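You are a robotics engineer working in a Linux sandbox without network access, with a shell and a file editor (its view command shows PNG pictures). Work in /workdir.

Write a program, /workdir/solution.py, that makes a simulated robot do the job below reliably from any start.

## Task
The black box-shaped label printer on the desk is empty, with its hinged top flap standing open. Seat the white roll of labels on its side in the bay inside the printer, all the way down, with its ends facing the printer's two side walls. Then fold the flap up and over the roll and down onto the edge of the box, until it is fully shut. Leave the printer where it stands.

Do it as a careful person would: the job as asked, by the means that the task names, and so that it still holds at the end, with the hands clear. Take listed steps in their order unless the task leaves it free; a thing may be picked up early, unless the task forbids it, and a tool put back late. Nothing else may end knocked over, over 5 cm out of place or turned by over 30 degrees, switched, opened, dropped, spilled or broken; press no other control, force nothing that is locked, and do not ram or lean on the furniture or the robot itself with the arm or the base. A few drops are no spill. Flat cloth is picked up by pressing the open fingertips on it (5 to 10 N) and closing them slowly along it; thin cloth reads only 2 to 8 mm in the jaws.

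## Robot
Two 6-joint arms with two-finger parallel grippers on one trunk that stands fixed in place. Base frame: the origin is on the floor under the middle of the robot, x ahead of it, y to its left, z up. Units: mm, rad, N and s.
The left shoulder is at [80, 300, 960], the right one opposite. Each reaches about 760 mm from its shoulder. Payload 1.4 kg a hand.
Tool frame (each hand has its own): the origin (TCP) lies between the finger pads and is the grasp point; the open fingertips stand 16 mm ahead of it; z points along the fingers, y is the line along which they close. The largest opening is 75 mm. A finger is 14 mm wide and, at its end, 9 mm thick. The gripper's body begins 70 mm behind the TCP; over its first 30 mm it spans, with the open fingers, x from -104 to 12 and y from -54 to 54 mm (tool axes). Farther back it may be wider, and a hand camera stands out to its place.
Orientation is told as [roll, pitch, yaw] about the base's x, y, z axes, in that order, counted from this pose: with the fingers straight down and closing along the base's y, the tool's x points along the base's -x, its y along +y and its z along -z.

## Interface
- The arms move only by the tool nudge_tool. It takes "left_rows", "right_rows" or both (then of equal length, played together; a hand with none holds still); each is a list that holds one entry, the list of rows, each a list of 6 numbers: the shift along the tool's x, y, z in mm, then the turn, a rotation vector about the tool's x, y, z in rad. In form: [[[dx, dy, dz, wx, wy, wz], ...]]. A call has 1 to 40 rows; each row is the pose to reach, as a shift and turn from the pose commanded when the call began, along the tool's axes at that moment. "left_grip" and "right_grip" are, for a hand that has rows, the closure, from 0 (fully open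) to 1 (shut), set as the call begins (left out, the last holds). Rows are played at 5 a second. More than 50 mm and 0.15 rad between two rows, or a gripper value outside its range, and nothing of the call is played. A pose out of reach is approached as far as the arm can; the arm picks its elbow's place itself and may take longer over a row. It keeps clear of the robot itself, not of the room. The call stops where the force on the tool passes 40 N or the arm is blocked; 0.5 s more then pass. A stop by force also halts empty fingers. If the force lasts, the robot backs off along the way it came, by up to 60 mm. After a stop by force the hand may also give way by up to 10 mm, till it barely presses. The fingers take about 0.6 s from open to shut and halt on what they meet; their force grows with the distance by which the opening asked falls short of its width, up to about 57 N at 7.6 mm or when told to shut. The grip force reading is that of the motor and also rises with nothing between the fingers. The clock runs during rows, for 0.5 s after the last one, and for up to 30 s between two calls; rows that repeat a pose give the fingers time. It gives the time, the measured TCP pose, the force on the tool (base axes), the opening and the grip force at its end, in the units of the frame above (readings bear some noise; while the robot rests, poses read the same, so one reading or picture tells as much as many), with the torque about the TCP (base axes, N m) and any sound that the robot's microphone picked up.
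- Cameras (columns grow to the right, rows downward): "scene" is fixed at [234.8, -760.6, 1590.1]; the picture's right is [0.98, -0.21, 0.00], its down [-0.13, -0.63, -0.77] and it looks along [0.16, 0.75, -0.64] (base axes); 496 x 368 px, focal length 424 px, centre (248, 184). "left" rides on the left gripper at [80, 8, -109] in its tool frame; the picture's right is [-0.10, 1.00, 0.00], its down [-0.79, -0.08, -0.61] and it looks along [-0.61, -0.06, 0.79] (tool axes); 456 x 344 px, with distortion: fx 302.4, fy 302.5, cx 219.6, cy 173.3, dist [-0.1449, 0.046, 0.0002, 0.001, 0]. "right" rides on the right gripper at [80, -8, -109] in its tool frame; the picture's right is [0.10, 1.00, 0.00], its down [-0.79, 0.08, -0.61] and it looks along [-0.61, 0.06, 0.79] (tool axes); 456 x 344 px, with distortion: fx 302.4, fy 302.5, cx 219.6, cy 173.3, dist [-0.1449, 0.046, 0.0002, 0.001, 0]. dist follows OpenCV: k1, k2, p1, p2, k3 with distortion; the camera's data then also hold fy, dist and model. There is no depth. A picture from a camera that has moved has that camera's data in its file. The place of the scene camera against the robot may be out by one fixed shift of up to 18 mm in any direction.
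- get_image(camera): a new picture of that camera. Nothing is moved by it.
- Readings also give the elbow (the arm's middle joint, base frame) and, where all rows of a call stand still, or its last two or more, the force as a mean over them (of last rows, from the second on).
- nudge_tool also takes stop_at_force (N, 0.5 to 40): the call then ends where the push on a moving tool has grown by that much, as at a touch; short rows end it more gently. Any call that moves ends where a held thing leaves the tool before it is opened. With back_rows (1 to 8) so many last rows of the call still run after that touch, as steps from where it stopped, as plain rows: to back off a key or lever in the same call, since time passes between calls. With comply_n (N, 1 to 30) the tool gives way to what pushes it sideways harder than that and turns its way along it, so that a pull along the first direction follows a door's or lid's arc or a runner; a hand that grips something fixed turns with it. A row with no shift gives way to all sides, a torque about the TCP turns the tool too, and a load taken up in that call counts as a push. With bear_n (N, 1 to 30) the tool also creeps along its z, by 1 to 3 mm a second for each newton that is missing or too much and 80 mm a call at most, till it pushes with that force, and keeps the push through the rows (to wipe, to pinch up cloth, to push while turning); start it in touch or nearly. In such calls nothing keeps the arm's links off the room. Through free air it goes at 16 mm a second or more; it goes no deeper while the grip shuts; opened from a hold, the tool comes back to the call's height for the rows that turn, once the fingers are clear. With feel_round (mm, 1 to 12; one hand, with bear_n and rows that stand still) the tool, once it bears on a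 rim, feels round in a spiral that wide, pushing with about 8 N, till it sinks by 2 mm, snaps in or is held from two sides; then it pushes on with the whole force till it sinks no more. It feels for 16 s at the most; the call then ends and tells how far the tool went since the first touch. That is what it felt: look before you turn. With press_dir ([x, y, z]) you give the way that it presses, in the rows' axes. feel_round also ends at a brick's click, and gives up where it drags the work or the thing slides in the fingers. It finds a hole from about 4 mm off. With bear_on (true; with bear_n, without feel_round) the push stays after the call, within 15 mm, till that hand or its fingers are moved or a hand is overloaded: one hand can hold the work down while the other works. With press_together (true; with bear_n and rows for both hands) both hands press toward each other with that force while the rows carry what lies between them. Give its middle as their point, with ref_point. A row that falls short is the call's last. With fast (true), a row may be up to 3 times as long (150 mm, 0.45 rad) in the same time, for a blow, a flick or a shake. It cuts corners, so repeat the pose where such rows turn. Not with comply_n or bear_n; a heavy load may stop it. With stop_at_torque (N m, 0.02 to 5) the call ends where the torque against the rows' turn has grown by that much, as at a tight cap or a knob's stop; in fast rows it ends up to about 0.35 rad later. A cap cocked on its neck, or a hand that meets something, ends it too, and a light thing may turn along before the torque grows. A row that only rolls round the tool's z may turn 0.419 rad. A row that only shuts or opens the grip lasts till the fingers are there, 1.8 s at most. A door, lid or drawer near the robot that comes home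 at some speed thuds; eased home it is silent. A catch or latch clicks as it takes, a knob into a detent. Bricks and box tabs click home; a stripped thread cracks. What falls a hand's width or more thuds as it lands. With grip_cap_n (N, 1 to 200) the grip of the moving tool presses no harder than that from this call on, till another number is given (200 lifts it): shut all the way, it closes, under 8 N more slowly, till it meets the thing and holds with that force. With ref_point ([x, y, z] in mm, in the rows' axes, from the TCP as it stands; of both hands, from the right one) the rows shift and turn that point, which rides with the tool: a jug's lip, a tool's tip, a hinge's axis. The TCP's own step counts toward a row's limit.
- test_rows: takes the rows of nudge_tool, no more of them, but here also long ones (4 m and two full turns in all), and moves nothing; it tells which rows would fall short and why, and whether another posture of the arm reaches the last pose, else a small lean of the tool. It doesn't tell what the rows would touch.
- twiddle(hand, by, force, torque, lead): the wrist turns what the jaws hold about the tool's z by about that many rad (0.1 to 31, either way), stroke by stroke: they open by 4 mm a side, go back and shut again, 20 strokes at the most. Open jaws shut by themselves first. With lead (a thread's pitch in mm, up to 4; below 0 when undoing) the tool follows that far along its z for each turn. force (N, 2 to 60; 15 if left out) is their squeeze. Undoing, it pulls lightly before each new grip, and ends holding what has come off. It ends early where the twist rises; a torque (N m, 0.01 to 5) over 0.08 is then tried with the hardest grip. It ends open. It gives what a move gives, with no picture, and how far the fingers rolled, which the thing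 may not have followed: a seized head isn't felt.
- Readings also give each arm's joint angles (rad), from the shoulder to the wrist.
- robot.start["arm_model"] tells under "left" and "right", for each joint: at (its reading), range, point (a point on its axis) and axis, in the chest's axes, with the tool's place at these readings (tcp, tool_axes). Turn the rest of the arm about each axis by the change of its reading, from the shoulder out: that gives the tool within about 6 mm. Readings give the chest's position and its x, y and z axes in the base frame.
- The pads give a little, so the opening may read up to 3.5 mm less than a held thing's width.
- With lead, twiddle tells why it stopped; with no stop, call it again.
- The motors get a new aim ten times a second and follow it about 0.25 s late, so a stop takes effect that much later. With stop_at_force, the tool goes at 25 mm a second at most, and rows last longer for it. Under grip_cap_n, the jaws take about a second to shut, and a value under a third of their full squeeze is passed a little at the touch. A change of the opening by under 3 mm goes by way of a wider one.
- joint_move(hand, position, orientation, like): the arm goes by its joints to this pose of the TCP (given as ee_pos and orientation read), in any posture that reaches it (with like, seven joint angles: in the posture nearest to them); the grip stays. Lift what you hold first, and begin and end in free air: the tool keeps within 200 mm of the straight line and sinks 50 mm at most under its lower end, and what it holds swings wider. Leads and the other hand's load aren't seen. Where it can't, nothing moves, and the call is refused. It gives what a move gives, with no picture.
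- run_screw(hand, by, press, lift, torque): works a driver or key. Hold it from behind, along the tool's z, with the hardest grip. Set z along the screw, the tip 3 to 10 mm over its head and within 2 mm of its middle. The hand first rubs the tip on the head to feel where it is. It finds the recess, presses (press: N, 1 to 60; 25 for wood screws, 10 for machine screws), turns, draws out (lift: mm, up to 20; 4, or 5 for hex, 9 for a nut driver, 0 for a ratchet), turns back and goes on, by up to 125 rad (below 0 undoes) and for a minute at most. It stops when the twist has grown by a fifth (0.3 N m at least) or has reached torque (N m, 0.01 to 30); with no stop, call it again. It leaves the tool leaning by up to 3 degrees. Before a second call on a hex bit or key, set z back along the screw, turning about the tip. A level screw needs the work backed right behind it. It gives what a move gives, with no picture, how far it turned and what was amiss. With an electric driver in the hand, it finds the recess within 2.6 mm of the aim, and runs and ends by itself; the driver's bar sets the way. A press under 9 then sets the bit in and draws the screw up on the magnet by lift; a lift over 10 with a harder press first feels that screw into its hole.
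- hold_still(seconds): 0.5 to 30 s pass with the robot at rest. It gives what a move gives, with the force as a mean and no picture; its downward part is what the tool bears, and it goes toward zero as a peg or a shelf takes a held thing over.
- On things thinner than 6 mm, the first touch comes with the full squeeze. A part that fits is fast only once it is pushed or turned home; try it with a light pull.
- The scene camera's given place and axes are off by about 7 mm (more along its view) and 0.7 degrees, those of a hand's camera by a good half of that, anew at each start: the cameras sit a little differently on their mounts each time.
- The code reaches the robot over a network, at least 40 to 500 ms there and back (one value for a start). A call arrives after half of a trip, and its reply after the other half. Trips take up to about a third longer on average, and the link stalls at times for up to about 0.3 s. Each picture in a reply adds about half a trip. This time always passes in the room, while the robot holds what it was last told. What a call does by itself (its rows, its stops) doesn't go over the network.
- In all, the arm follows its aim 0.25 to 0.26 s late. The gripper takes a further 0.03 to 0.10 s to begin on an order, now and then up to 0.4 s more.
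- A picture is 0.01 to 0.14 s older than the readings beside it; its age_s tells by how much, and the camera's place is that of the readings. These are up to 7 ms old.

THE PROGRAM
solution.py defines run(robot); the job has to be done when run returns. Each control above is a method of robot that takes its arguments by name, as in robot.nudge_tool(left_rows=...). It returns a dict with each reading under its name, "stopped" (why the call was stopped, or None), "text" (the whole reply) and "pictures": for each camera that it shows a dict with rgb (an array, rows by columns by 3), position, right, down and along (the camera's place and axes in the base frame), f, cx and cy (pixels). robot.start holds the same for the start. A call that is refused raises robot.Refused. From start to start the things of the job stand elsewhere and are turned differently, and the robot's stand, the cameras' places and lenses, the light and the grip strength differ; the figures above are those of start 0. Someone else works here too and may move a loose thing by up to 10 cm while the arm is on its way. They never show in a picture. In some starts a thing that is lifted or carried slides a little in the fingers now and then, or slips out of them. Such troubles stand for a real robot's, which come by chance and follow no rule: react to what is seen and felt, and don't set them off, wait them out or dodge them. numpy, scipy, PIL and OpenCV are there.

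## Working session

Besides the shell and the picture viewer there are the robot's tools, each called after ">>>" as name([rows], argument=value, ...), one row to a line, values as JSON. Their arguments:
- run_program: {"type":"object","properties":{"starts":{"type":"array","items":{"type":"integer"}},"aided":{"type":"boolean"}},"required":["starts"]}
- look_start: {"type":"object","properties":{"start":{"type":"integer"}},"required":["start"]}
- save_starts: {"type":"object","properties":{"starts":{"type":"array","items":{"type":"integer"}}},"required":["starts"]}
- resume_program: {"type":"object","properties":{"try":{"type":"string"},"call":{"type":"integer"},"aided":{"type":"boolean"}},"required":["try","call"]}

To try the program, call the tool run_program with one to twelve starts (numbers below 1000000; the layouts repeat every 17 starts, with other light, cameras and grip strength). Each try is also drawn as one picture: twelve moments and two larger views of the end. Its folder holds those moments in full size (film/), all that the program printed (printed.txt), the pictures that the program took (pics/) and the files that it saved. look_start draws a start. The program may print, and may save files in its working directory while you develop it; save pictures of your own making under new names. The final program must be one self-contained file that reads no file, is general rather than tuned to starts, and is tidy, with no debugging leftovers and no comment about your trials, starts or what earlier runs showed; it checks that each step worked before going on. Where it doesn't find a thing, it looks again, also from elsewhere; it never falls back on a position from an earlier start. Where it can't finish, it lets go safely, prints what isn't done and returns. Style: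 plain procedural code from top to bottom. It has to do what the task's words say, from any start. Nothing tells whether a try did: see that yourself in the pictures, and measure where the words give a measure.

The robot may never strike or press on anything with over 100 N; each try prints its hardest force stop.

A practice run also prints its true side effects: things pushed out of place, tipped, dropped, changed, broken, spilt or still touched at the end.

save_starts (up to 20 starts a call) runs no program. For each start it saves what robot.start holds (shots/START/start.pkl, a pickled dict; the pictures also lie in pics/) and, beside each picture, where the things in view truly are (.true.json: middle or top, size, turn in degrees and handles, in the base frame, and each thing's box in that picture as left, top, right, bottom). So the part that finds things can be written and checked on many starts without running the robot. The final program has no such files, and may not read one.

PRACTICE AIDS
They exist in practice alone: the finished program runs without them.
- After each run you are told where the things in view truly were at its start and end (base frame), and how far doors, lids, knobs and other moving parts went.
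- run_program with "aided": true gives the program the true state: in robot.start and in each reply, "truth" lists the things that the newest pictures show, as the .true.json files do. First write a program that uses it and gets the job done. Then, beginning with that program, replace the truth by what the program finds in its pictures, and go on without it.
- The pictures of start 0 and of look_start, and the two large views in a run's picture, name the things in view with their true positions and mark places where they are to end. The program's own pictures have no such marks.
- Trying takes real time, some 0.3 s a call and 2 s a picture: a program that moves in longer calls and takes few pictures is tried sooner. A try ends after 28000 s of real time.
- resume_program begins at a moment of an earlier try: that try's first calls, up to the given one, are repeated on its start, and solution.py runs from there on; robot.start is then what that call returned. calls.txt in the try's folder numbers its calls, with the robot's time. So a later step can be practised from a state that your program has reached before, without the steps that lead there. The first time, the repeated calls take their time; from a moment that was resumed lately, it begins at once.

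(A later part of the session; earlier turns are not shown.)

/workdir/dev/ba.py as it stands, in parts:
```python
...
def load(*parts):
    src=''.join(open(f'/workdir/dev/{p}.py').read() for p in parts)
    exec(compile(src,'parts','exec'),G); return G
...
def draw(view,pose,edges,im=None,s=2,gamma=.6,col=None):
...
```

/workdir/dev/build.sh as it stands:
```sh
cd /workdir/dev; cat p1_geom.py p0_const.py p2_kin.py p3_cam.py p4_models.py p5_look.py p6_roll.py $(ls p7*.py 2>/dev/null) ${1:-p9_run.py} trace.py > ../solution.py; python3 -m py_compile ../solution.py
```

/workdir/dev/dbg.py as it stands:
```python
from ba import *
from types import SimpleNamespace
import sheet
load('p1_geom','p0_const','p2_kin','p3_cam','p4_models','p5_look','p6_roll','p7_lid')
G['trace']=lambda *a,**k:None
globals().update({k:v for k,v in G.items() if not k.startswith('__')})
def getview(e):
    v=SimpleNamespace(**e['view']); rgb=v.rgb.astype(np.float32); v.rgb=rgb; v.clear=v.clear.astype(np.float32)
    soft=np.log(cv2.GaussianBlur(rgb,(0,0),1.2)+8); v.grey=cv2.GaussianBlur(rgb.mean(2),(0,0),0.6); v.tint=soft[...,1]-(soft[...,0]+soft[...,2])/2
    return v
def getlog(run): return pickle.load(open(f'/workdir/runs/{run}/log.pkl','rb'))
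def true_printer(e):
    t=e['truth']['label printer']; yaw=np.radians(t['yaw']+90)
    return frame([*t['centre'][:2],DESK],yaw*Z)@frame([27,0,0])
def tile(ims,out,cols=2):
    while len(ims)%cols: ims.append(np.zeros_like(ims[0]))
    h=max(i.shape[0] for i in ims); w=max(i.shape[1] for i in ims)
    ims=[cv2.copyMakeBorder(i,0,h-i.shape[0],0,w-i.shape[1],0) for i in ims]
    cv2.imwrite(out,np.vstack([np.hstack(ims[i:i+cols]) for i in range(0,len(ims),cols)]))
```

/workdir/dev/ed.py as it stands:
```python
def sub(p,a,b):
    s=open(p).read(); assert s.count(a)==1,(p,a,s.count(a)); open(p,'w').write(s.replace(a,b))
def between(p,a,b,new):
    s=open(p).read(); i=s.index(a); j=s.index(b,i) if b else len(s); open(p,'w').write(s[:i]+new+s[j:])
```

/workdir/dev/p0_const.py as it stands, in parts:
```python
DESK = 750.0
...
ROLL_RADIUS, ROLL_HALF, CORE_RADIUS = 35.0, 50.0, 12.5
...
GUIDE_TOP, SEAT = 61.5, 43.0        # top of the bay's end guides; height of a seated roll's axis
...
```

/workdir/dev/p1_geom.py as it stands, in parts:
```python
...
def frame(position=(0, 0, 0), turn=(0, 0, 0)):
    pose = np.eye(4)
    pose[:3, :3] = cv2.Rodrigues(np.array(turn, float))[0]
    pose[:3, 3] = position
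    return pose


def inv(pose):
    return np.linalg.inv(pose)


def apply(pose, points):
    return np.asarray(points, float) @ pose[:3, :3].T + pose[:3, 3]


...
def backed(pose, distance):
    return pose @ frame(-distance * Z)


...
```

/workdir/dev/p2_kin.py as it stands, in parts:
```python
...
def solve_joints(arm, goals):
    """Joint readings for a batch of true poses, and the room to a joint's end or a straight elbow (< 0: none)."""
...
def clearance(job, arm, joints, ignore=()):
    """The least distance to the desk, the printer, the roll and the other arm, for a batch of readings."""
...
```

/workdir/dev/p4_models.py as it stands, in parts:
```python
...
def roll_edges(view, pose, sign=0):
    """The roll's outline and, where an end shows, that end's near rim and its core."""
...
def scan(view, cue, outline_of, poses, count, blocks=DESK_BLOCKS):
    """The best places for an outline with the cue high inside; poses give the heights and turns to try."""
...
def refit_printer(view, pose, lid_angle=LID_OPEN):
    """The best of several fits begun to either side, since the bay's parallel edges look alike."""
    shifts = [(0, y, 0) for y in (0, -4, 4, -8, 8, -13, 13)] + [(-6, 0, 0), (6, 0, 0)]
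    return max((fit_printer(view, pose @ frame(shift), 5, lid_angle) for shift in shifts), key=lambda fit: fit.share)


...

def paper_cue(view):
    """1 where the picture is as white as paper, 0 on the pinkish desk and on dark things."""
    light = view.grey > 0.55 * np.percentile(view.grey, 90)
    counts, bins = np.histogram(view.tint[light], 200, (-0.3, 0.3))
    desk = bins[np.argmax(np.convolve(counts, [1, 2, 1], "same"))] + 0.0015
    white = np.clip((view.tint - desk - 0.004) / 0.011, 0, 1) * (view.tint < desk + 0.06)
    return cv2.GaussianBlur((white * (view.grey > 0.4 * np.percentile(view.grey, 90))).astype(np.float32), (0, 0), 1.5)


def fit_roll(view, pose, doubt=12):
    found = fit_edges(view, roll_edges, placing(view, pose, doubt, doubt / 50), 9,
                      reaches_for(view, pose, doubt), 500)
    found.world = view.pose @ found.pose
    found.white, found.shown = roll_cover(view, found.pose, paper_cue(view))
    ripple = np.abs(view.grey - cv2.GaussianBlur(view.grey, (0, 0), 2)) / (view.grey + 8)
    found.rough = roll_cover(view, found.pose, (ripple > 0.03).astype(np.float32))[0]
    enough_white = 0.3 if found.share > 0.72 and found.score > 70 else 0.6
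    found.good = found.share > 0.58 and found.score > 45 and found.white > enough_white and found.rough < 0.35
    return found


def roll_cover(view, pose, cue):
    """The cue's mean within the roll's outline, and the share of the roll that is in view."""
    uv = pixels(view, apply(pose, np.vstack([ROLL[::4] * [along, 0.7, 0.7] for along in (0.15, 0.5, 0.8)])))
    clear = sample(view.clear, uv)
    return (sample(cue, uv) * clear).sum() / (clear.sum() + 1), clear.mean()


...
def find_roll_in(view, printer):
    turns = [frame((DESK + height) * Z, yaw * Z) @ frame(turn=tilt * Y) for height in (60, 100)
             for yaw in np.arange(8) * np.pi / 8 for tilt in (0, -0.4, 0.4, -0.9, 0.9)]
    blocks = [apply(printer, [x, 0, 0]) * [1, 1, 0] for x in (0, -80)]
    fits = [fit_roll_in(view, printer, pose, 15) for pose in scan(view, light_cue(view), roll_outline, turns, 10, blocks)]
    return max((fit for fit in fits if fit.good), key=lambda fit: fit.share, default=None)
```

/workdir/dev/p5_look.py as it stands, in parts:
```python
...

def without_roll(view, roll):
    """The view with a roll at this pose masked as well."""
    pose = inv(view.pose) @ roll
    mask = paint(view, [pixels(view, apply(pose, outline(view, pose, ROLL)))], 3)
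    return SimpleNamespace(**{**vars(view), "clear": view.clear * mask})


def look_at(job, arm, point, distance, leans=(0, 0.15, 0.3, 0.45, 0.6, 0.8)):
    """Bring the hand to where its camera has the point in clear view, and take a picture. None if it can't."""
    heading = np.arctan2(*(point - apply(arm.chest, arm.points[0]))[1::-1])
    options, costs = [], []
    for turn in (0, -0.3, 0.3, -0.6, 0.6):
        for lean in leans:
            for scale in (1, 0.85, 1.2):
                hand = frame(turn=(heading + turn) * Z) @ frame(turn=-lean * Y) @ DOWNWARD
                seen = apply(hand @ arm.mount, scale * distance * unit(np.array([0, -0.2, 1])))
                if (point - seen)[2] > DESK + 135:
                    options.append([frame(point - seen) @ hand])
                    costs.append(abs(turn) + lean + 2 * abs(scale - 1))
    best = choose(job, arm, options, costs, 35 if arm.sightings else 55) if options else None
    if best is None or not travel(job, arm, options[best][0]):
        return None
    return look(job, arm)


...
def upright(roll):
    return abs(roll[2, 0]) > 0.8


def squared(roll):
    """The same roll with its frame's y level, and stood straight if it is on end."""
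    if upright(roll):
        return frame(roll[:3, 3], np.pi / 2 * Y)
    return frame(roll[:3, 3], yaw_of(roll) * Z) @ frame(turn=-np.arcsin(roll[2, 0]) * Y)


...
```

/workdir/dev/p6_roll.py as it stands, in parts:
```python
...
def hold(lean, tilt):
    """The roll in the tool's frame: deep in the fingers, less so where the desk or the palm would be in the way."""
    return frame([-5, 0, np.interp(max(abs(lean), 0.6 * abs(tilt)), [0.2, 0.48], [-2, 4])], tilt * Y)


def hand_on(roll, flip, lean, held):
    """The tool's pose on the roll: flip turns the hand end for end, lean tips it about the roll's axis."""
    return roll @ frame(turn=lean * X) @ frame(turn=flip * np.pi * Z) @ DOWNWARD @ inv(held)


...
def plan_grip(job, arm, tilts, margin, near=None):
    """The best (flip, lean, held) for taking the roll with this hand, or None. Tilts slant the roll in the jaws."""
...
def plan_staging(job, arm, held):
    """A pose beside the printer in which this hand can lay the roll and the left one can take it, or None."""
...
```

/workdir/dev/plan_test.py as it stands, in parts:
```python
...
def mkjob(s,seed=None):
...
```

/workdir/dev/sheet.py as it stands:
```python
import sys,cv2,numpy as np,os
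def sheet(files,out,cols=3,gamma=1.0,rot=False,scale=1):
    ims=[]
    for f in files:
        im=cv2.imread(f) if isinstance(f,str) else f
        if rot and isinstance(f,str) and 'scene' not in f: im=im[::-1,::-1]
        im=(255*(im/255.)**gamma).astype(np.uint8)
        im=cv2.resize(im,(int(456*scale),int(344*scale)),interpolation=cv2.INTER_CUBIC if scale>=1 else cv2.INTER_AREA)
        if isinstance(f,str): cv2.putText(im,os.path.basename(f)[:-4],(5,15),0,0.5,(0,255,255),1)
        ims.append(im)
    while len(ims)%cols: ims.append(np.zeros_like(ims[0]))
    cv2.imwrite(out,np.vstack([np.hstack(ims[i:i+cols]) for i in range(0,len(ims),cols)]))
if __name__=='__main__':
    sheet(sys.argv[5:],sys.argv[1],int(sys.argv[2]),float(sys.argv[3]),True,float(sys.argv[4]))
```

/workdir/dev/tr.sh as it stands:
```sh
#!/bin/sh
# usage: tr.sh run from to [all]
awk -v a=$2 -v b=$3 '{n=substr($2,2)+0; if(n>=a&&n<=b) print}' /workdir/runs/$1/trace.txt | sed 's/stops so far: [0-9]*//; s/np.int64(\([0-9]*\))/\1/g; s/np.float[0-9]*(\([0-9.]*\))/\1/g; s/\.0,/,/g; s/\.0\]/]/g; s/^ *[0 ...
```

```bash
cd /workdir/dev; cat > /tmp/a.py <<'E'
from dbg import *
L=getlog('014_start22')
ims=[]
for i in (18,19,20,35,36,22):
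    v=getview(L[i]); im=v.rgb[...,::-1].astype(np.uint8).copy(); ims.append(im)
tile(ims,'/tmp/a.png',3)
E
PYTHONPATH=/workdir/dev python3 /tmp/a.py; grep -n "def draw" -A12 ba.py
```

```text
8:def draw(view,pose,edges,im=None,s=2,gamma=.6,col=None):
9-    if im is None:
10-        im=(255*(view.rgb[:,:,::-1]/255.)**gamma).astype(np.uint8); im=cv2.resize(im,None,fx=s,fy=s,interpolation=cv2.INTER_CUBIC)
11-    uv,n,seen=G['in_picture'](view,pose,edges)
12-    if seen.sum()==0: return im
13-    off,st=G['seek_edges'](view,uv[seen],n[seen],edges[seen,6],2,0)
14-    for p,o,w in zip(uv[seen],off,st):
15-        c=col or ((0,255,0) if w>.4 and abs(o)<1 else (0,0,255))
16-        cv2.circle(im,(int((p[0]+.5)*s),int((p[1]+.5)*s)),1 if s>1 else 0,c,-1)
17-    return im
18-def ba_step(items,theta,prior,theta0,reach=2,tint=0):
19-    """items: (view, edges_of(theta)(view,pose), place, x); returns theta update"""
20-    n=len(theta); H=np.diag(1/prior**2); b=(theta0-theta)/prior**2Traceback (most recent call last):
  File "/tmp/a.py", line 1, in <module>
    from dbg import *
  File "/workdir/dev/dbg.py", line 1, in <module>
    from ba import *
  File "/workdir/dev/ba.py", line 6, in <module>
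    import numpy as np, cv2
ModuleNotFoundError: No module named 'cv2'
```

View /tmp/a.png

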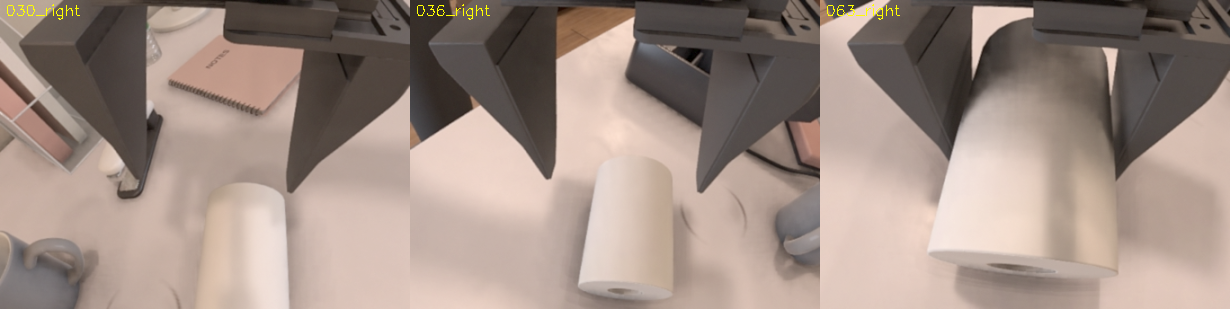

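```bash
cd /workdir/dev; echo $PYTHONPATH; python3 - < /tmp/a.py
```

```text
(no output)
```

View /tmp/a.png

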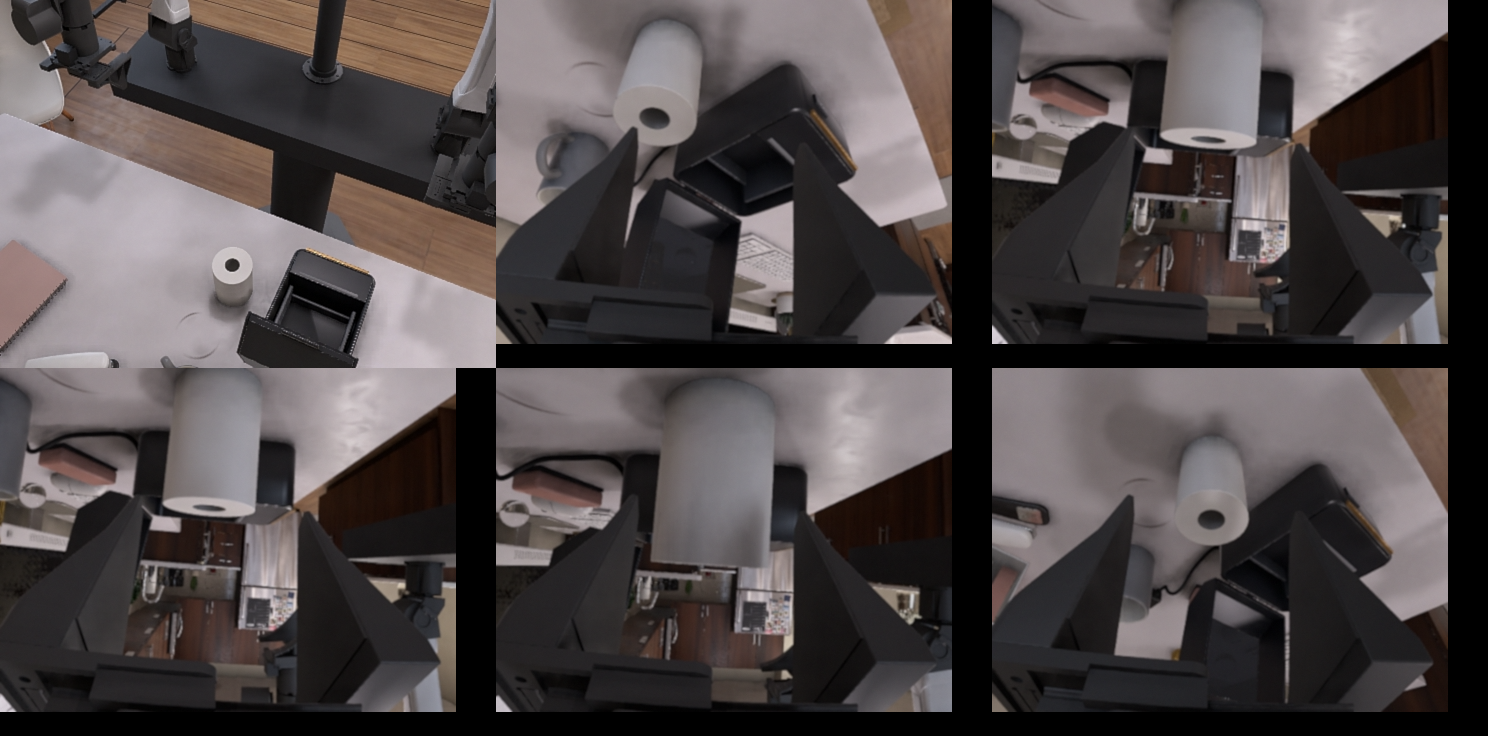

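```bash
cd /workdir/dev; python3 - <<'E'
from dbg import *
L=getlog('014_start22')
for i in (18,22):
    v=getview(L[i])
    turns = [frame((DESK + ROLL_RADIUS) * Z, yaw * Z) for yaw in np.arange(10) * np.pi / 10]
    turns.append(frame((DESK + ROLL_HALF) * Z, np.pi / 2 * Y))
    for p in scan(v,paper_cue(v),roll_outline,turns,8):
        f=fit_roll(v,p); print(i,p[:3,3].round(),p[2,0].round(1),'sh %.2f sc %.0f wh %.2f r %.2f'%(f.share,f.score,f.white,f.rough),f.good,f.world[:3,3].round())
    f=fit_roll(v,frame([470,24,800],np.pi/2*Y)); print('true','sh %.2f sc %.0f wh %.2f r %.2f'%(f.share,f.score,f.white,f.rough),f.good,f.world[:3,3].round())
E
```

```text
18 [465.  25. 800.] -1.0 sh 0.86 sc 114 wh 0.91 r 0.38 False [469.  23. 797.]
18 [465.  25. 785.] 0.0 sh 0.40 sc 54 wh 0.84 r 0.46 False [466.  21. 781.]
18 [ 735. -145.  785.] 0.0 sh 0.63 sc 29 wh 0.94 r 0.00 False [ 736. -147.  785.]
18 [ 735. -105.  785.] 0.0 sh 0.70 sc 20 wh 0.88 r 0.00 False [ 739. -106.  785.]
18 [ 765. -155.  785.] 0.0 sh 0.62 sc 15 wh 0.83 r 0.00 False [ 770. -156.  785.]
18 [445.   5. 785.] 0.0 sh 0.34 sc 45 wh 0.80 r 0.34 False [444.   9. 785.]
18 [ 755. -175.  785.] 0.0 sh 0.53 sc 22 wh 0.90 r 0.01 False [ 756. -178.  786.]
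18 [725. -95. 800.] -1.0 sh 0.59 sc 14 wh 0.89 r 0.02 False [723. -89. 799.]
true sh 0.86 sc 114 wh 0.91 r 0.41 False [469.  24. 797.]
22 [475.  25. 800.] -1.0 sh 0.79 sc 103 wh 0.93 r 0.08 True [470.  24. 799.]
22 [485.  35. 785.] 0.0 sh 0.29 sc 39 wh 0.91 r 0.13 False [483.  33. 784.]
22 [ 775. -135.  785.] 0.0 sh 0.32 sc 26 wh 0.80 r 0.15 False [ 774. -139.  786.]
22 [265.  45. 785.] 0.0 sh 0.61 sc 15 wh 0.39 r 0.02 False [259.  46. 785.]
22 [485.  35. 785.] 0.0 sh 0.27 sc 35 wh 0.84 r 0.18 False [488.  33. 785.]
22 [785.  85. 785.] 0.0 sh 0.33 sc 19 wh 0.75 r 0.14 False [781.  86. 783.]
22 [265.  45. 800.] -1.0 sh 0.19 sc 9 wh 0.59 r 0.06 False [264.  39. 800.]
22 [ 845. -125.  785.] 0.0 sh 0.88 sc 25 wh 0.26 r 0.03 False [ 845. -124.  785.]
true sh 0.79 sc 103 wh 0.93 r 0.08 True [470.  24. 799.]
```

```bash
cd /workdir/dev; ./tr.sh 014_start30 38 70 | cut -c1-190 | head -40; python3 - <<'E'
from dbg import *
L=getlog('014_start30')
print([(i,e['hand'],e['n']) for i,e in enumerate(L)][10:24])
E
```

```text
#38 look - pic12 TRUE roll [441, -199, 798] 27.0 4 prn [458, 130, 787] -90.0 lid 100.0
#38 printer - fit=[sh 0.78 n 528 (485.0 136.1 748.9 yaw 0.3 up -0.1)]
#38 plan l plan=(1, array([0.14, 0.14, 0.14, 0.14]))
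#38 sabotage l u=-20.04 v=-58.47 yaw=-0.35
#38 carry l levels=[0, 0, 0, 0, 0, 0, 0, 0, 1, 4, 5, 6, 6, 6, 6] needed=12.64 gap=15.64
#46 look l pic13 TRUE roll [484, 147, 808] 104.0 90 prn [458, 130, 787] -90.0 lid 100.0
#46 printer - fit=[sh 0.81 n 214 (486.7 142.6 748.9 yaw 1.0 up 0.8)]
#46 inside - fit=None rel=None
#48 look - pic14 TRUE roll [484, 147, 808] 104.0 90 prn [458, 130, 787] -90.0 lid 100.0
#48 roll - fit=None
#50 look r pic15 TRUE roll [484, 147, 808] 104.0 90 prn [458, 130, 787] -90.0 lid 100.0
#50 roll - fit=None
#53 look l pic16 TRUE roll [484, 147, 808] 104.0 90 prn [458, 130, 787] -90.0 lid 100.0
#53 printer - fit=[sh 0.84 n 196 (485.5 139.8 747.6 yaw 0.5 up 0.6)]
#53 inside - fit=[sh 0.57 n 70 wh 0.79 shown 1.00 (473.8 157.7 814.7 yaw -7.8 up 18.1)] rel=(-10.8 18.0 67.2 yaw -8.2 up 17.4)
#55 look l pic17 TRUE roll [484, 147, 808] 104.0 90 prn [458, 130, 787] -90.0 lid 100.0
#55 printer - fit=[sh 0.84 n 207 (484.7 139.2 747.6 yaw 0.4 up 0.6)]
#55 inside - fit=[sh 0.57 n 111 wh 0.95 shown 1.00 (480.0 151.1 838.0 yaw 152.0 up 32.2)] rel=(-3.7 11.7 90.4 yaw 151.4 up 32.8)
#55 stage l total=0.15 spot=(-70.0 -175.0 35.0 yaw 30.0 up 0.0)
#57 look l pic18 TRUE roll [484, 147, 808] 104.0 90 prn [458, 130, 787] -90.0 lid 100.0
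#57 roll l fit=[sh 0.50 n 111 wh 0.87 shown 1.00 (468.5 163.3 857.4 yaw 151.9 up 34.1)]
#59 look l pic19 TRUE roll [484, 147, 808] 104.0 90 prn [458, 130, 787] -90.0 lid 100.0
#59 printer - fit=[sh 0.83 n 197 (486.1 141.8 747.6 yaw 0.9 up 0.7)]
#59 inside - fit=None rel=None
#61 look - pic20 TRUE roll [484, 147, 808] 104.0 90 prn [458, 130, 787] -90.0 lid 100.0
#61 roll - fit=None
#63 look l pic21 TRUE roll [484, 147, 808] 104.0 90 prn [458, 130, 787] -90.0 lid 100.0
#63 roll - fit=None
#65 look l pic22 TRUE roll [484, 147, 808] 104.0 90 prn [458, 130, 787] -90.0 lid 100.0
#65 printer - fit=[sh 0.85 n 198 (485.0 139.5 747.8 yaw 0.5 up 0.7)]
#65 inside - fit=[sh 0.58 n 56 wh 0.79 shown 1.00 (477.2 160.6 812.3 yaw 147.8 up -28.4)] rel=(-6.8 21.1 64.5 yaw 147.5 up -27.7)
#67 look l pic23 TRUE roll [484, 147, 808] 104.0 90 prn [458, 130, 787] -90.0 lid 100.0
#67 printer - fit=[sh 0.83 n 201 (484.8 139.2 747.6 yaw 0.4 up 0.6)]
#67 inside - fit=None rel=None
#69 look - pic24 TRUE roll [484, 147, 808] 104.0 90 prn [458, 130, 787] -90.0 lid 100.0
#69 roll - fit=None
[(10, 'left', 34), (11, 'left', 37), (12, 'scene', 38), (13, 'left', 46), (14, 'scene', 48), (15, 'right', 50), (16, 'left', 53), (17, 'left', 55), (18, 'left', 57), (19, 'left', 59), (20, 'scene', 61), (21, 'left', 63), (22, 'left', 65), (23, 'left', 67)]
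```

```bash
cd /workdir/dev; ls ../runs | tr '\n' ' '; nproc; python3 - <<'E'
from ed import *
sub('p4_models.py','''    light = view.grey > 0.55 * np.percentile(view.grey, 90)
''','''    light = (view.grey > 0.55 * np.percentile(view.grey, 90)) & (view.clear > 0.5)
''')
sub('p4_models.py','''roll_cover(view, found.pose, paper_cue(view))''','''roll_cover(view, found.pose, paper_cue(without_roll(view, found.world)))''')
s=open('p5_look.py').read()
i=s.index('def without_roll'); j=s.index('def look_at')
f=s[i:j]; open('p5_look.py','w').write(s[:i]+s[j:])
sub('p4_models.py','def paper_cue(view):',f+'def paper_cue(view):')
E
cat > /tmp/ev.py <<'E'
from dbg import *
import glob
from multiprocessing import Pool
def work(run):
    out=[]
    try: L=getlog(run)
    except Exception: return out
    if isinstance(L,dict): return out
    for i,e in enumerate(L[:70]):
        if e.get('held') is not None or e.get('printer') is None: continue
        v=getview(e)
        if not hasattr(v,'pivot'): continue
        T=e['truth'].get('label roll')
        turns = [frame((DESK + ROLL_RADIUS) * Z, yaw * Z) for yaw in np.arange(10) * np.pi / 10]
        turns.append(frame((DESK + ROLL_HALF) * Z, np.pi / 2 * Y))
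        for p in scan(v,paper_cue(v),roll_outline,turns,8):
            f=fit_roll(v,p)
            if f.share<0.5 or f.score<40: continue
            d=np.linalg.norm(f.world[:2,3]-T['centre'][:2]) if T else 999
            out.append((run,i,e['hand'],d,f.share,f.score,f.white,f.rough,f.shown,f.good,f.world,T))
    return out
cv2.setNumThreads(1)
runs=[r.split('/')[-1] for r in sorted(glob.glob('/workdir/runs/01[34]*'))]
with Pool(4) as p: R=sum(p.map(work,runs),[])
pickle.dump(R,open('/tmp/ev.pkl','wb'))
print(len(R))
E
time python3 - < /tmp/ev.py
```

```text
002_start1 003_start0 004_start0 005_start10 005_start2 005_start3 005_start4 005_start5 005_start6 006_start3 007_start3 008_start3 009_start3 009_start4 010_start4 011_start4 012_start0 012_start5 012_start6 012_start9 013_start0 013_start18 013_start33 013_start4 013_start6 013_start9 014_start19 014_start22 014_start24 014_start25 014_start27 014_start30 2
295
real	3m43.237s
user	6m37.335s
sys	0m2.358s
```

```bash
cd /workdir/dev; python3 - <<'E'
import pickle,numpy as np
R=pickle.load(open('/tmp/ev.pkl','rb'))
best={}
for r in R:
    k=r[:2]
    if r[3]<25:
        if k not in best or r[4]>best[k][4]: best[k]=r
B=list(best.values())
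print(len(B),'true; rejected:')
for r in B:
    if not r[9]: print(r[0],r[1],r[2],'d %.0f sh %.2f sc %.0f wh %.2f r %.2f shown %.2f'%r[3:9],r[11]['centre'],r[11].get('tilt'))
print('rough pct',np.percentile([r[7] for r in B if r[9]],[50,90,99,100]).round(2),'white',np.percentile([r[6] for r in B if r[9]],[0,1,10,50]).round(2))
print('false:')
for r in R:
    if r[3]>=25 and r[4]>0.56 and r[6]>0.25: print(r[0],r[1],r[2],'d %.0f sh %.2f sc %.0f wh %.2f r %.2f shown %.2f'%r[3:9],r[9],r[10][:3,3].round(),round(r[10][2,0]))
E
```

```text
188 true; rejected:
013_start0 22 right d 7 sh 0.61 sc 81 wh 0.59 r 0.21 shown 1.00 [539.0, 79.0, 793.0] 9
013_start18 1 left d 6 sh 0.83 sc 44 wh 0.96 r 0.02 shown 0.49 [431.0, -152.0, 785.0] 0
013_start18 22 right d 8 sh 0.67 sc 89 wh 0.50 r 0.20 shown 1.00 [539.0, 129.0, 793.0] 33
013_start6 21 right d 23 sh 0.50 sc 67 wh 0.65 r 0.13 shown 1.00 [585.0, 179.0, 793.0] 9
013_start9 52 left d 24 sh 0.55 sc 49 wh 0.80 r 0.00 shown 1.00 [589.0, 128.0, 793.0] 9
014_start19 17 right d 15 sh 0.51 sc 67 wh 0.97 r 0.05 shown 1.00 [358.0, -237.0, 785.0] 87
014_start22 18 scene d 5 sh 0.86 sc 114 wh 0.91 r 0.38 shown 1.00 [465.0, 21.0, 800.0] 90
014_start22 21 scene d 5 sh 0.85 sc 114 wh 0.92 r 0.39 shown 1.00 [465.0, 21.0, 800.0] 90
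014_start22 32 scene d 5 sh 0.86 sc 114 wh 0.90 r 0.39 shown 1.00 [465.0, 21.0, 800.0] 90
014_start22 37 scene d 5 sh 0.86 sc 114 wh 0.87 r 0.41 shown 1.00 [465.0, 21.0, 800.0] 90
014_start22 40 scene d 5 sh 0.85 sc 113 wh 0.91 r 0.36 shown 1.00 [465.0, 21.0, 800.0] 90
014_start22 51 scene d 5 sh 0.85 sc 113 wh 0.88 r 0.36 shown 1.00 [465.0, 21.0, 800.0] 90
014_start22 56 scene d 5 sh 0.86 sc 114 wh 0.92 r 0.37 shown 1.00 [465.0, 21.0, 800.0] 90
014_start22 59 scene d 5 sh 0.85 sc 113 wh 0.88 r 0.39 shown 1.00 [465.0, 21.0, 800.0] 90
014_start27 27 left d 9 sh 0.56 sc 51 wh 0.85 r 0.00 shown 1.00 [534.0, 79.0, 793.0] 9
014_start30 14 scene d 3 sh 0.90 sc 119 wh 0.87 r 0.47 shown 1.00 [484.0, 147.0, 808.0] 90
014_start30 15 right d 14 sh 0.83 sc 110 wh 0.27 r 0.19 shown 1.00 [484.0, 147.0, 808.0] 90
014_start30 20 scene d 3 sh 0.90 sc 119 wh 0.87 r 0.46 shown 1.00 [484.0, 147.0, 808.0] 90
014_start30 24 scene d 3 sh 0.90 sc 119 wh 0.88 r 0.44 shown 1.00 [484.0, 147.0, 808.0] 90
014_start30 30 scene d 3 sh 0.89 sc 119 wh 0.88 r 0.45 shown 1.00 [484.0, 147.0, 808.0] 90
014_start30 35 scene d 3 sh 0.90 sc 120 wh 0.87 r 0.47 shown 1.00 [484.0, 147.0, 808.0] 90
014_start30 45 scene d 3 sh 0.90 sc 119 wh 0.87 r 0.46 shown 1.00 [484.0, 147.0, 808.0] 90
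014_start30 56 scene d 3 sh 0.90 sc 120 wh 0.87 r 0.46 shown 1.00 [484.0, 147.0, 808.0] 90
rough pct [0.05 0.17 0.29 0.32] white [0.55 0.61 0.76 0.92]
false:
013_start0 1 left d 31 sh 0.80 sc 46 wh 0.84 r 0.33 shown 0.37 True [ 462. -312.  781.] 0
013_start0 3 right d 775 sh 0.58 sc 78 wh 0.71 r 0.83 shown 1.00 False [752. 423. 785.] 0
013_start0 3 right d 816 sh 0.63 sc 84 wh 0.68 r 0.75 shown 1.00 False [756. 465. 780.] 0
013_start0 16 scene d 732 sh 0.78 sc 42 wh 0.78 r 0.29 shown 0.51 False [378. 613. 781.] 0
013_start0 23 right d 402 sh 0.57 sc 75 wh 0.73 r 0.76 shown 1.00 False [740. 428. 779.] 0
013_start0 23 right d 457 sh 0.65 sc 81 wh 0.74 r 0.74 shown 1.00 False [735. 492. 784.] 0
013_start18 4 right d 655 sh 0.63 sc 77 wh 0.83 r 0.78 shown 1.00 False [734. 429. 781.] 0
013_start18 4 right d 676 sh 0.61 sc 69 wh 0.86 r 0.77 shown 1.00 False [734. 452. 782.] 0
013_start18 23 right d 372 sh 0.56 sc 75 wh 0.62 r 0.80 shown 1.00 False [742. 440. 778.] 0
013_start18 23 right d 472 sh 0.63 sc 84 wh 0.59 r 0.65 shown 1.00 False [740. 556. 781.] 0
013_start18 23 right d 449 sh 0.57 sc 76 wh 0.57 r 0.68 shown 1.00 False [735. 533. 785.] 0
013_start6 5 scene d 305 sh 0.67 sc 88 wh 0.33 r 0.48 shown 1.00 False [791.  43. 801.] -1
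013_start6 6 scene d 286 sh 0.68 sc 90 wh 0.34 r 0.52 shown 1.00 False [774.  33. 799.] -1
013_start6 16 scene d 304 sh 0.66 sc 88 wh 0.35 r 0.51 shown 1.00 False [773.  33. 799.] -1
013_start6 23 left d 364 sh 0.60 sc 64 wh 0.67 r 0.77 shown 0.95 False [792. 479. 781.] 0
013_start9 5 scene d 28 sh 0.75 sc 100 wh 0.98 r 0.04 shown 1.00 True [571. -69. 779.] 0
013_start9 11 right d 31 sh 0.87 sc 114 wh 0.73 r 0.04 shown 1.00 True [581. -14. 785.] 0
013_start9 12 right d 35 sh 0.88 sc 113 wh 0.69 r 0.08 shown 1.00 True [585. -11. 787.] 0
013_start9 15 right d 29 sh 0.85 sc 112 wh 0.81 r 0.06 shown 1.00 True [581. -17. 785.] 0
013_start9 19 right d 30 sh 0.83 sc 109 wh 0.76 r 0.06 shown 1.00 True [582. -16. 784.] 0
013_start9 23 left d 727 sh 0.64 sc 77 wh 0.70 r 0.93 shown 1.00 False [783. 653. 780.] 0
013_start9 23 left d 687 sh 0.62 sc 43 wh 0.67 r 0.89 shown 0.82 False [789. 609. 784.] 0
013_start9 28 right d 28 sh 0.85 sc 113 wh 0.81 r 0.06 shown 1.00 True [580. -17. 784.] 0
013_start9 29 left d 26 sh 0.82 sc 50 wh 0.94 r 0.00 shown 1.00 True [577. -18. 782.] 0
013_start9 32 right d 30 sh 0.82 sc 109 wh 0.73 r 0.06 shown 1.00 True [582. -16. 784.] 0
013_start9 36 left d 708 sh 0.64 sc 74 wh 0.68 r 0.89 shown 1.00 False [778. 635. 784.] 0
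013_start9 39 right d 32 sh 0.87 sc 114 wh 0.71 r 0.06 shown 1.00 True [581. -13. 786.] 0
013_start9 40 right d 36 sh 0.89 sc 115 wh 0.70 r 0.06 shown 1.00 True [585. -11. 787.] 0
014_start19 5 scene d 384 sh 0.74 sc 98 wh 0.35 r 0.47 shown 1.00 False [745.  68. 798.] -1
014_start19 6 scene d 366 sh 0.72 sc 96 wh 0.34 r 0.46 shown 1.00 False [738.  44. 797.] -1
014_start19 15 scene d 476 sh 0.72 sc 96 wh 0.32 r 0.46 shown 1.00 False [740.  47. 794.] -1
014_start19 39 scene d 320 sh 0.74 sc 99 wh 0.33 r 0.46 shown 1.00 False [738.  45. 797.] -1
014_start19 44 left d 27 sh 0.65 sc 60 wh 0.82 r 0.00 shown 1.00 True [565. 175. 782.] 0
014_start22 29 left d 532 sh 0.57 sc 48 wh 0.67 r 0.94 shown 0.44 False [688. 504. 784.] 0
014_start22 30 left d 637 sh 0.58 sc 63 wh 0.84 r 0.92 shown 0.96 False [684. 620. 781.] 0
014_start22 30 left d 564 sh 0.58 sc 59 wh 0.76 r 0.77 shown 0.96 False [684. 541. 782.] 0
014_start22 46 right d 401 sh 0.73 sc 40 wh 0.81 r 0.06 shown 0.34 False [ 846. -104.  786.] 0
014_start22 48 left d 528 sh 0.58 sc 49 wh 0.63 r 0.80 shown 0.42 False [682. 502. 786.] 0
014_start22 49 left d 630 sh 0.58 sc 65 wh 0.77 r 0.89 shown 0.99 False [683. 612. 781.] 0
014_start22 49 left d 560 sh 0.57 sc 57 wh 0.76 r 0.82 shown 0.96 False [684. 537. 782.] 0
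014_start22 67 left d 529 sh 0.61 sc 51 wh 0.59 r 0.87 shown 0.42 False [683. 503. 785.] 0
014_start22 68 left d 629 sh 0.58 sc 65 wh 0.97 r 0.84 shown 1.00 False [683. 611. 782.] 0
014_start22 68 left d 562 sh 0.58 sc 59 wh 0.90 r 0.80 shown 0.96 False [684. 538. 782.] 0
014_start24 4 right d 651 sh 0.58 sc 77 wh 0.72 r 0.62 shown 1.00 False [731. 448. 779.] 0
014_start25 4 right d 765 sh 0.58 sc 72 wh 0.68 r 0.75 shown 1.00 False [720. 542. 785.] 0
014_start25 5 scene d 309 sh 0.73 sc 97 wh 0.28 r 0.64 shown 1.00 False [723.  17. 797.] -1
014_start25 6 scene d 297 sh 0.72 sc 96 wh 0.27 r 0.65 shown 1.00 False [721.   1. 797.] -1
014_start25 16 scene d 300 sh 0.72 sc 96 wh 0.26 r 0.66 shown 1.00 False [721.   1. 797.] -1
014_start25 17 scene d 299 sh 0.72 sc 96 wh 0.27 r 0.64 shown 1.00 False [721.   2. 797.] -1
014_start25 22 scene d 300 sh 0.71 sc 95 wh 0.28 r 0.67 shown 1.00 False [721.   1. 797.] -1
014_start30 1 left d 35 sh 0.86 sc 51 wh 0.96 r 0.00 shown 0.94 True [ 447. -240.  787.] 0
014_start30 4 right d 836 sh 0.57 sc 47 wh 0.86 r 0.41 shown 0.65 False [826. 540. 783.] 0
014_start30 5 scene d 29 sh 0.73 sc 97 wh 0.98 r 0.14 shown 1.00 True [ 433. -231.  781.] 0
014_start30 6 scene d 313 sh 0.62 sc 82 wh 0.26 r 0.55 shown 1.00 False [680.   4. 796.] -1
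014_start30 12 scene d 313 sh 0.63 sc 84 wh 0.28 r 0.54 shown 1.00 False [680.   4. 796.] -1
014_start30 24 scene d 512 sh 0.56 sc 59 wh 0.73 r 0.62 shown 1.00 False [ 852. -209.  801.] -1
014_start30 35 scene d 242 sh 0.62 sc 82 wh 0.28 r 0.56 shown 1.00 False [680.   4. 796.] -1
014_start30 45 scene d 242 sh 0.61 sc 82 wh 0.27 r 0.54 shown 1.00 False [680.   4. 796.] -1
014_start30 54 left d 495 sh 0.65 sc 75 wh 0.85 r 0.83 shown 1.00 False [686. 599. 787.] 0
014_start30 56 scene d 512 sh 0.56 sc 59 wh 0.73 r 0.60 shown 1.00 False [ 852. -209.  800.] -1
```

```bash
cd /workdir/dev; python3 - <<'E'
from ed import *
sub('p4_models.py','''    found.rough = roll_cover(view, found.pose, (ripple > 0.03).astype(np.float32))[0]
    enough_white = 0.3 if found.share > 0.72 and found.score > 70 else 0.6
    found.good = found.share > 0.58 and found.score > 45 and found.white > enough_white and found.rough < 0.35
''','''    found.rough = roll_cover(view, found.pose, (ripple > 0.03).astype(np.float32))[0]
    sharp = found.share > 0.72 and found.score > 70
    found.good = found.share > 0.58 and found.score > 45 and found.white - found.rough > (0.25 if sharp else 0.5)
''')
sub('p4_models.py','''    blocks = [apply(printer''','''    turns += [frame((DESK + 60) * Z, np.pi / 2 * Y)]
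    blocks = [apply(printer''')
E
python3 - <<'E'
from dbg import *
ims=[]
for run,idx in (('014_start30',(13,16,17,19,22,23)),('014_start27',(12,13,14))):
    L=getlog(run)
    for i in idx:
        e=L[i]
        if e['hand']!='left' or e['held'] is not None: continue
        v=getview(e); P=refit_printer(without_roll(v,e['printer']@frame(SEAT*Z,np.pi/2*Z)),e['printer']).world
        f=find_roll_in(v,P); T=e['truth'].get('label roll')
        print(run,i,T['centre'],T['yaw'],T['tilt'],f and ('sh %.2f wh %.2f'%(f.share,f.white),(inv(P)@f.world)[:3,3].round(),(inv(P)@f.world)[:3,0].round(2)))
        ims.append(draw(v,f.pose,roll_edges(v,f.pose),s=1) if f else v.rgb[...,::-1].astype(np.uint8))
tile(ims[:2]+ims[-2:],'/tmp/a.png',4)
E
```

```text
014_start30 13 [484.0, 147.0, 808.0] 104.0 90 ('sh 0.91 wh 0.89', array([ 0., 16., 59.]), array([ 0.02, -0.  , -1.  ]))
014_start30 16 [484.0, 147.0, 808.0] 104.0 90 ('sh 0.92 wh 0.88', array([ 0., 16., 60.]), array([ 0.02, -0.  , -1.  ]))
014_start30 17 [484.0, 147.0, 808.0] 104.0 90 ('sh 0.86 wh 0.87', array([-0., 17., 60.]), array([-0.  ,  0.01, -1.  ]))
014_start30 19 [484.0, 147.0, 808.0] 104.0 90 ('sh 0.86 wh 0.88', array([-0., 17., 60.]), array([-0.01,  0.01, -1.  ]))
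014_start30 22 [484.0, 147.0, 808.0] 104.0 90 ('sh 0.86 wh 0.87', array([-0., 17., 60.]), array([-0.  ,  0.01, -1.  ]))
014_start30 23 [484.0, 147.0, 808.0] 104.0 90 ('sh 0.86 wh 0.88', array([-0., 17., 60.]), array([-0.  ,  0.01, -1.  ]))
014_start27 12 [536.0, 74.0, 816.0] 90.0 46 ('sh 0.94 wh 0.99', array([ 3., -7., 67.]), array([ 0.01,  0.79, -0.61]))
014_start27 13 [536.0, 74.0, 816.0] 90.0 46 ('sh 0.75 wh 0.99', array([ 2., -7., 68.]), array([ 0.01,  0.77, -0.63]))
014_start27 14 [536.0, 74.0, 816.0] 90.0 46 ('sh 0.67 wh 0.98', array([ 2., -8., 68.]), array([-0.  ,  0.77, -0.64]))
```

View /tmp/a.png

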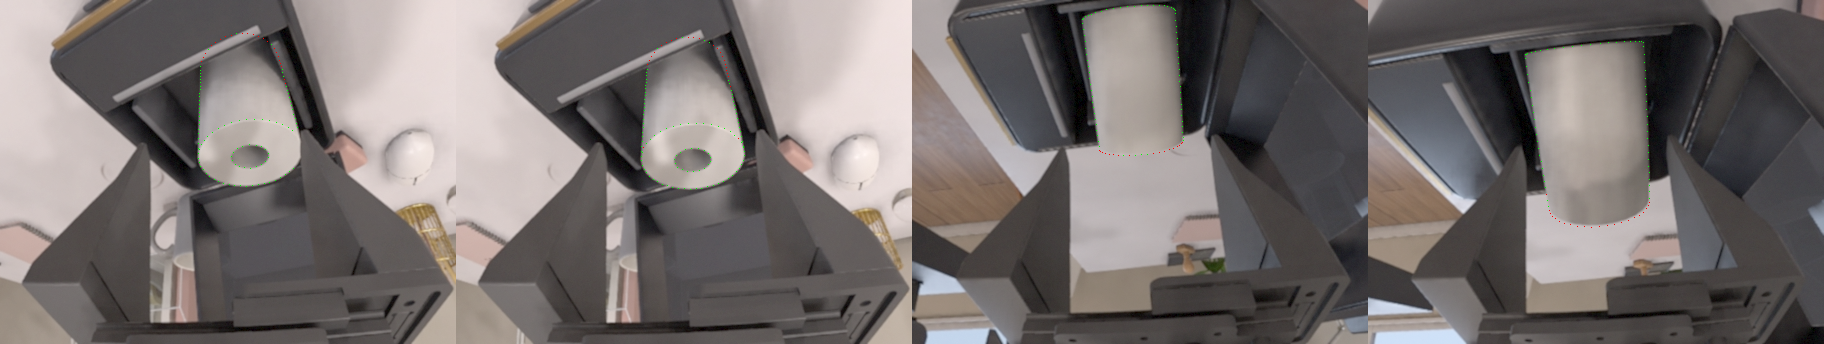

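```bash
cd /workdir/dev; python3 - <<'E'
from ed import *
sub('p5_look.py','abs(roll[2, 0]) > 0.8','abs(roll[2, 0]) > 0.97')
E
cat > /tmp/pt.py <<'E'
from plan_test import *
seen=set()
cases={'up+17':frame([0,17,58],np.pi/2*Y),'up-17':frame([0,-17,58],np.pi/2*Y),
 'ask-38':frame([3,-7,67],np.pi/2*Z)@frame(turn=0.66*Y),'ask+38':frame([3,7,67],np.pi/2*Z)@frame(turn=-0.66*Y),
 'ask-15':frame([3,-8,75],np.pi/2*Z)@frame(turn=0.3*Y),
 'ask-65':frame([3,-10,67],np.pi/2*Z)@frame(turn=1.1*Y),'ask+65':frame([3,10,67],np.pi/2*Z)@frame(turn=-1.1*Y),
 'deck':frame([-88,0,110],np.pi/2*Z),'cross':frame([0,0,71],0*Z),'cross2':frame([-15,10,75],0*Z)@frame(turn=0.4*Y),'diag':frame([0,0,70],0.8*Z),
 'side':frame([-20,-111,35],0*Z),'sideperp':frame([-20,-126,35],np.pi/2*Z),'sideup':frame([-20,-112,50],np.pi/2*Y),
 'lside':frame([-20,111,35],0*Z),'front':frame([-152,0,35],np.pi/2*Z)}
for s in range(17):
    j=mkjob(s,1); k=tuple(j.printer[:2,3].round())
    if k in seen: continue
    seen.add(k); left,right=j.arms; o=[]
    for n,c in cases.items():
        j.roll=squared(j.printer@c); r='--'
        if not upright(j.roll) and plan_grip(j,left,(0,),6): r='L0'
        else:
            for arm in (right,left):
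                g=plan_grip(j, arm, (-0.75, 0.75) if upright(j.roll) else np.linspace(-0.9, 0.9, 13), 6)
                if g and plan_staging(j,arm,g[2]) is not None: r=arm.name[0]+'%.1f'%g[2][0,2]; break
                if g: r='g-'
        o.append(n+':'+r)
    print(k,*o,flush=True)
E
time python3 - < /tmp/pt.py
```

```text
(np.float64(535.0), np.float64(80.0)) up+17:-- up-17:-- ask-38:l-0.3 ask+38:l0.7 ask-15:L0 ask-65:l-0.7 ask+65:l0.8 deck:L0 cross:-- cross2:-- diag:L0 side:-- sideperp:L0 sideup:r-0.7 lside:-- front:--
(np.float64(535.0), np.float64(130.0)) up+17:-- up-17:-- ask-38:l-0.4 ask+38:l0.7 ask-15:L0 ask-65:l-0.7 ask+65:l0.8 deck:L0 cross:-- cross2:-- diag:L0 side:-- sideperp:L0 sideup:r-0.7 lside:-- front:--
(np.float64(535.0), np.float64(180.0)) up+17:-- up-17:-- ask-38:l0.7 ask+38:l0.6 ask-15:L0 ask-65:l-0.7 ask+65:l0.8 deck:L0 cross:-- cross2:-- diag:l-0.1 side:-- sideperp:L0 sideup:r-0.7 lside:-- front:--
(np.float64(585.0), np.float64(130.0)) up+17:-- up-17:-- ask-38:l-0.1 ask+38:-- ask-15:L0 ask-65:l0.8 ask+65:-- deck:L0 cross:-- cross2:-- diag:L0 side:-- sideperp:L0 sideup:r-0.7 lside:-- front:--
(np.float64(485.0), np.float64(180.0)) up+17:-- up-17:-- ask-38:l-0.3 ask+38:l0.6 ask-15:L0 ask-65:l-0.7 ask+65:l0.8 deck:L0 cross:-- cross2:-- diag:L0 side:-- sideperp:L0 sideup:r-0.7 lside:-- front:--
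(np.float64(585.0), np.float64(180.0)) up+17:-- up-17:-- ask-38:-- ask+38:l0.8 ask-15:L0 ask-65:l0.8 ask+65:l0.8 deck:L0 cross:-- cross2:-- diag:l-0.1 side:-- sideperp:L0 sideup:r-0.7 lside:-- front:--
(np.float64(485.0), np.float64(130.0)) up+17:-- up-17:-- ask-38:l-0.4 ask+38:l0.6 ask-15:L0 ask-65:l-0.7 ask+65:l0.8 deck:L0 cross:-- cross2:-- diag:L0 side:-- sideperp:L0 sideup:r-0.7 lside:-- front:--
real	3m1.675s
user	2m14.179s
sys	0m47.151s
```

```bash
cd /workdir/dev; cat > /tmp/pt.py <<'E'
from plan_test import *
seen=set()
cases={'up+17':frame([0,17,58],np.pi/2*Y),'up-17':frame([0,-17,58],np.pi/2*Y),'cross':frame([0,0,71],0*Z),'cross2':frame([-15,10,75],0*Z)@frame(turn=0.4*Y)}
for s in range(17):
    j=mkjob(s,1); k=tuple(j.printer[:2,3].round().tolist())
    if k in seen or k not in((535,130),(585,180),(485,130)): continue
    seen.add(k); left,right=j.arms; o=[]
    for n,c in cases.items():
        roll=j.roll=squared(j.printer@c)
        for arm in (left,right):
          o=[]
          for tilt in ((0.75,0.9,1.05,1.2) if upright(roll) else (0,0.3,0.6,0.9)):
            for sh in (0,20):
              leans = np.arange(24) * np.pi / 12 if upright(roll) else np.linspace(-0.48, 0.48, 13)
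              grips=[(flip,lean,hold(lean,sg*tilt)@frame([-sg*sh,0,0])) for flip in (0,1) for lean in leans for sg in(-1,1)]
              opts=np.array([[backed(hand_on(roll,*g),d) for d in (0,66)] for g in grips])
              q,room=solve_joints(arm,opts); room=room.reshape(-1,2).min(1)
              gap=clearance(j,arm,q,('roll','arm')).reshape(-1,2).min(1)
              gap[room<0.06]=-99
              o.append(f'{tilt}/{sh}:{gap.max():.0f}')
          print(k,n,arm.name[0],*o,flush=True)
E
time python3 - < /tmp/pt.py
```

```text
(535.0, 130.0) up+17 l 0.75/0:0 0.75/20:8 0.9/0:1 0.9/20:9 1.05/0:-1 1.05/20:6 1.2/0:1 1.2/20:7
(535.0, 130.0) up+17 r 0.75/0:1 0.75/20:10 0.9/0:-99 0.9/20:-99 1.05/0:-99 1.05/20:-99 1.2/0:-99 1.2/20:-99
(535.0, 130.0) up-17 l 0.75/0:1 0.75/20:10 0.9/0:2 0.9/20:10 1.05/0:2 1.05/20:6 1.2/0:-2 1.2/20:4
(535.0, 130.0) up-17 r 0.75/0:-8 0.75/20:8 0.9/0:-4 0.9/20:1 1.05/0:-99 1.05/20:-99 1.2/0:-99 1.2/20:-99
(535.0, 130.0) cross l 0/0:-99 0/20:-23 0.3/0:-0 0.3/20:2 0.6/0:2 0.6/20:2 0.9/0:2 0.9/20:2
(535.0, 130.0) cross r 0/0:-99 0/20:-99 0.3/0:-99 0.3/20:-99 0.6/0:-7 0.6/20:-3 0.9/0:2 0.9/20:2
(535.0, 130.0) cross2 l 0/0:-99 0/20:-99 0.3/0:-99 0.3/20:-19 0.6/0:-5 0.6/20:5 0.9/0:2 0.9/20:6
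(535.0, 130.0) cross2 r 0/0:-99 0/20:-99 0.3/0:-99 0.3/20:-99 0.6/0:-99 0.6/20:-99 0.9/0:2 0.9/20:6
(585.0, 180.0) up+17 l 0.75/0:-1 0.75/20:8 0.9/0:1 0.9/20:9 1.05/0:-1 1.05/20:6 1.2/0:-9 1.2/20:8
(585.0, 180.0) up+17 r 0.75/0:-99 0.75/20:-99 0.9/0:-99 0.9/20:-99 1.05/0:-99 1.05/20:-99 1.2/0:-99 1.2/20:-99
(585.0, 180.0) up-17 l 0.75/0:1 0.75/20:10 0.9/0:2 0.9/20:10 1.05/0:2 1.05/20:6 1.2/0:-9 1.2/20:8
(585.0, 180.0) up-17 r 0.75/0:-99 0.75/20:-99 0.9/0:-99 0.9/20:-99 1.05/0:-99 1.05/20:-99 1.2/0:-99 1.2/20:-99
(585.0, 180.0) cross l 0/0:-99 0/20:-99 0.3/0:-0 0.3/20:2 0.6/0:2 0.6/20:2 0.9/0:2 0.9/20:2
(585.0, 180.0) cross r 0/0:-99 0/20:-99 0.3/0:-99 0.3/20:-99 0.6/0:-99 0.6/20:-99 0.9/0:-99 0.9/20:-10
(585.0, 180.0) cross2 l 0/0:-99 0/20:-99 0.3/0:-99 0.3/20:-99 0.6/0:-5 0.6/20:-1 0.9/0:2 0.9/20:6
(585.0, 180.0) cross2 r 0/0:-99 0/20:-99 0.3/0:-99 0.3/20:-99 0.6/0:-99 0.6/20:-99 0.9/0:-99 0.9/20:-99
(485.0, 130.0) up+17 l 0.75/0:0 0.75/20:8 0.9/0:1 0.9/20:9 1.05/0:2 1.05/20:6 1.2/0:1 1.2/20:8
(485.0, 130.0) up+17 r 0.75/0:2 0.75/20:10 0.9/0:2 0.9/20:10 1.05/0:-99 1.05/20:-99 1.2/0:-99 1.2/20:-99
(485.0, 130.0) up-17 l 0.75/0:1 0.75/20:10 0.9/0:2 0.9/20:10 1.05/0:2 1.05/20:6 1.2/0:-2 1.2/20:4
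(485.0, 130.0) up-17 r 0.75/0:0 0.75/20:8 0.9/0:3 0.9/20:9 1.05/0:-1 1.05/20:6 1.2/0:-99 1.2/20:-99
(485.0, 130.0) cross l 0/0:-41 0/20:-21 0.3/0:-0 0.3/20:2 0.6/0:2 0.6/20:2 0.9/0:2 0.9/20:2
(485.0, 130.0) cross r 0/0:-99 0/20:-99 0.3/0:-6 0.3/20:-4 0.6/0:2 0.6/20:2 0.9/0:2 0.9/20:2
(485.0, 130.0) cross2 l 0/0:-99 0/20:-99 0.3/0:-35 0.3/20:-19 0.6/0:0 0.6/20:5 0.9/0:2 0.9/20:6
(485.0, 130.0) cross2 r 0/0:-99 0/20:-99 0.3/0:-99 0.3/20:-99 0.6/0:0 0.6/20:5 0.9/0:2 0.9/20:6
real	0m19.232s
user	0m17.275s
sys	0m0.845s
```

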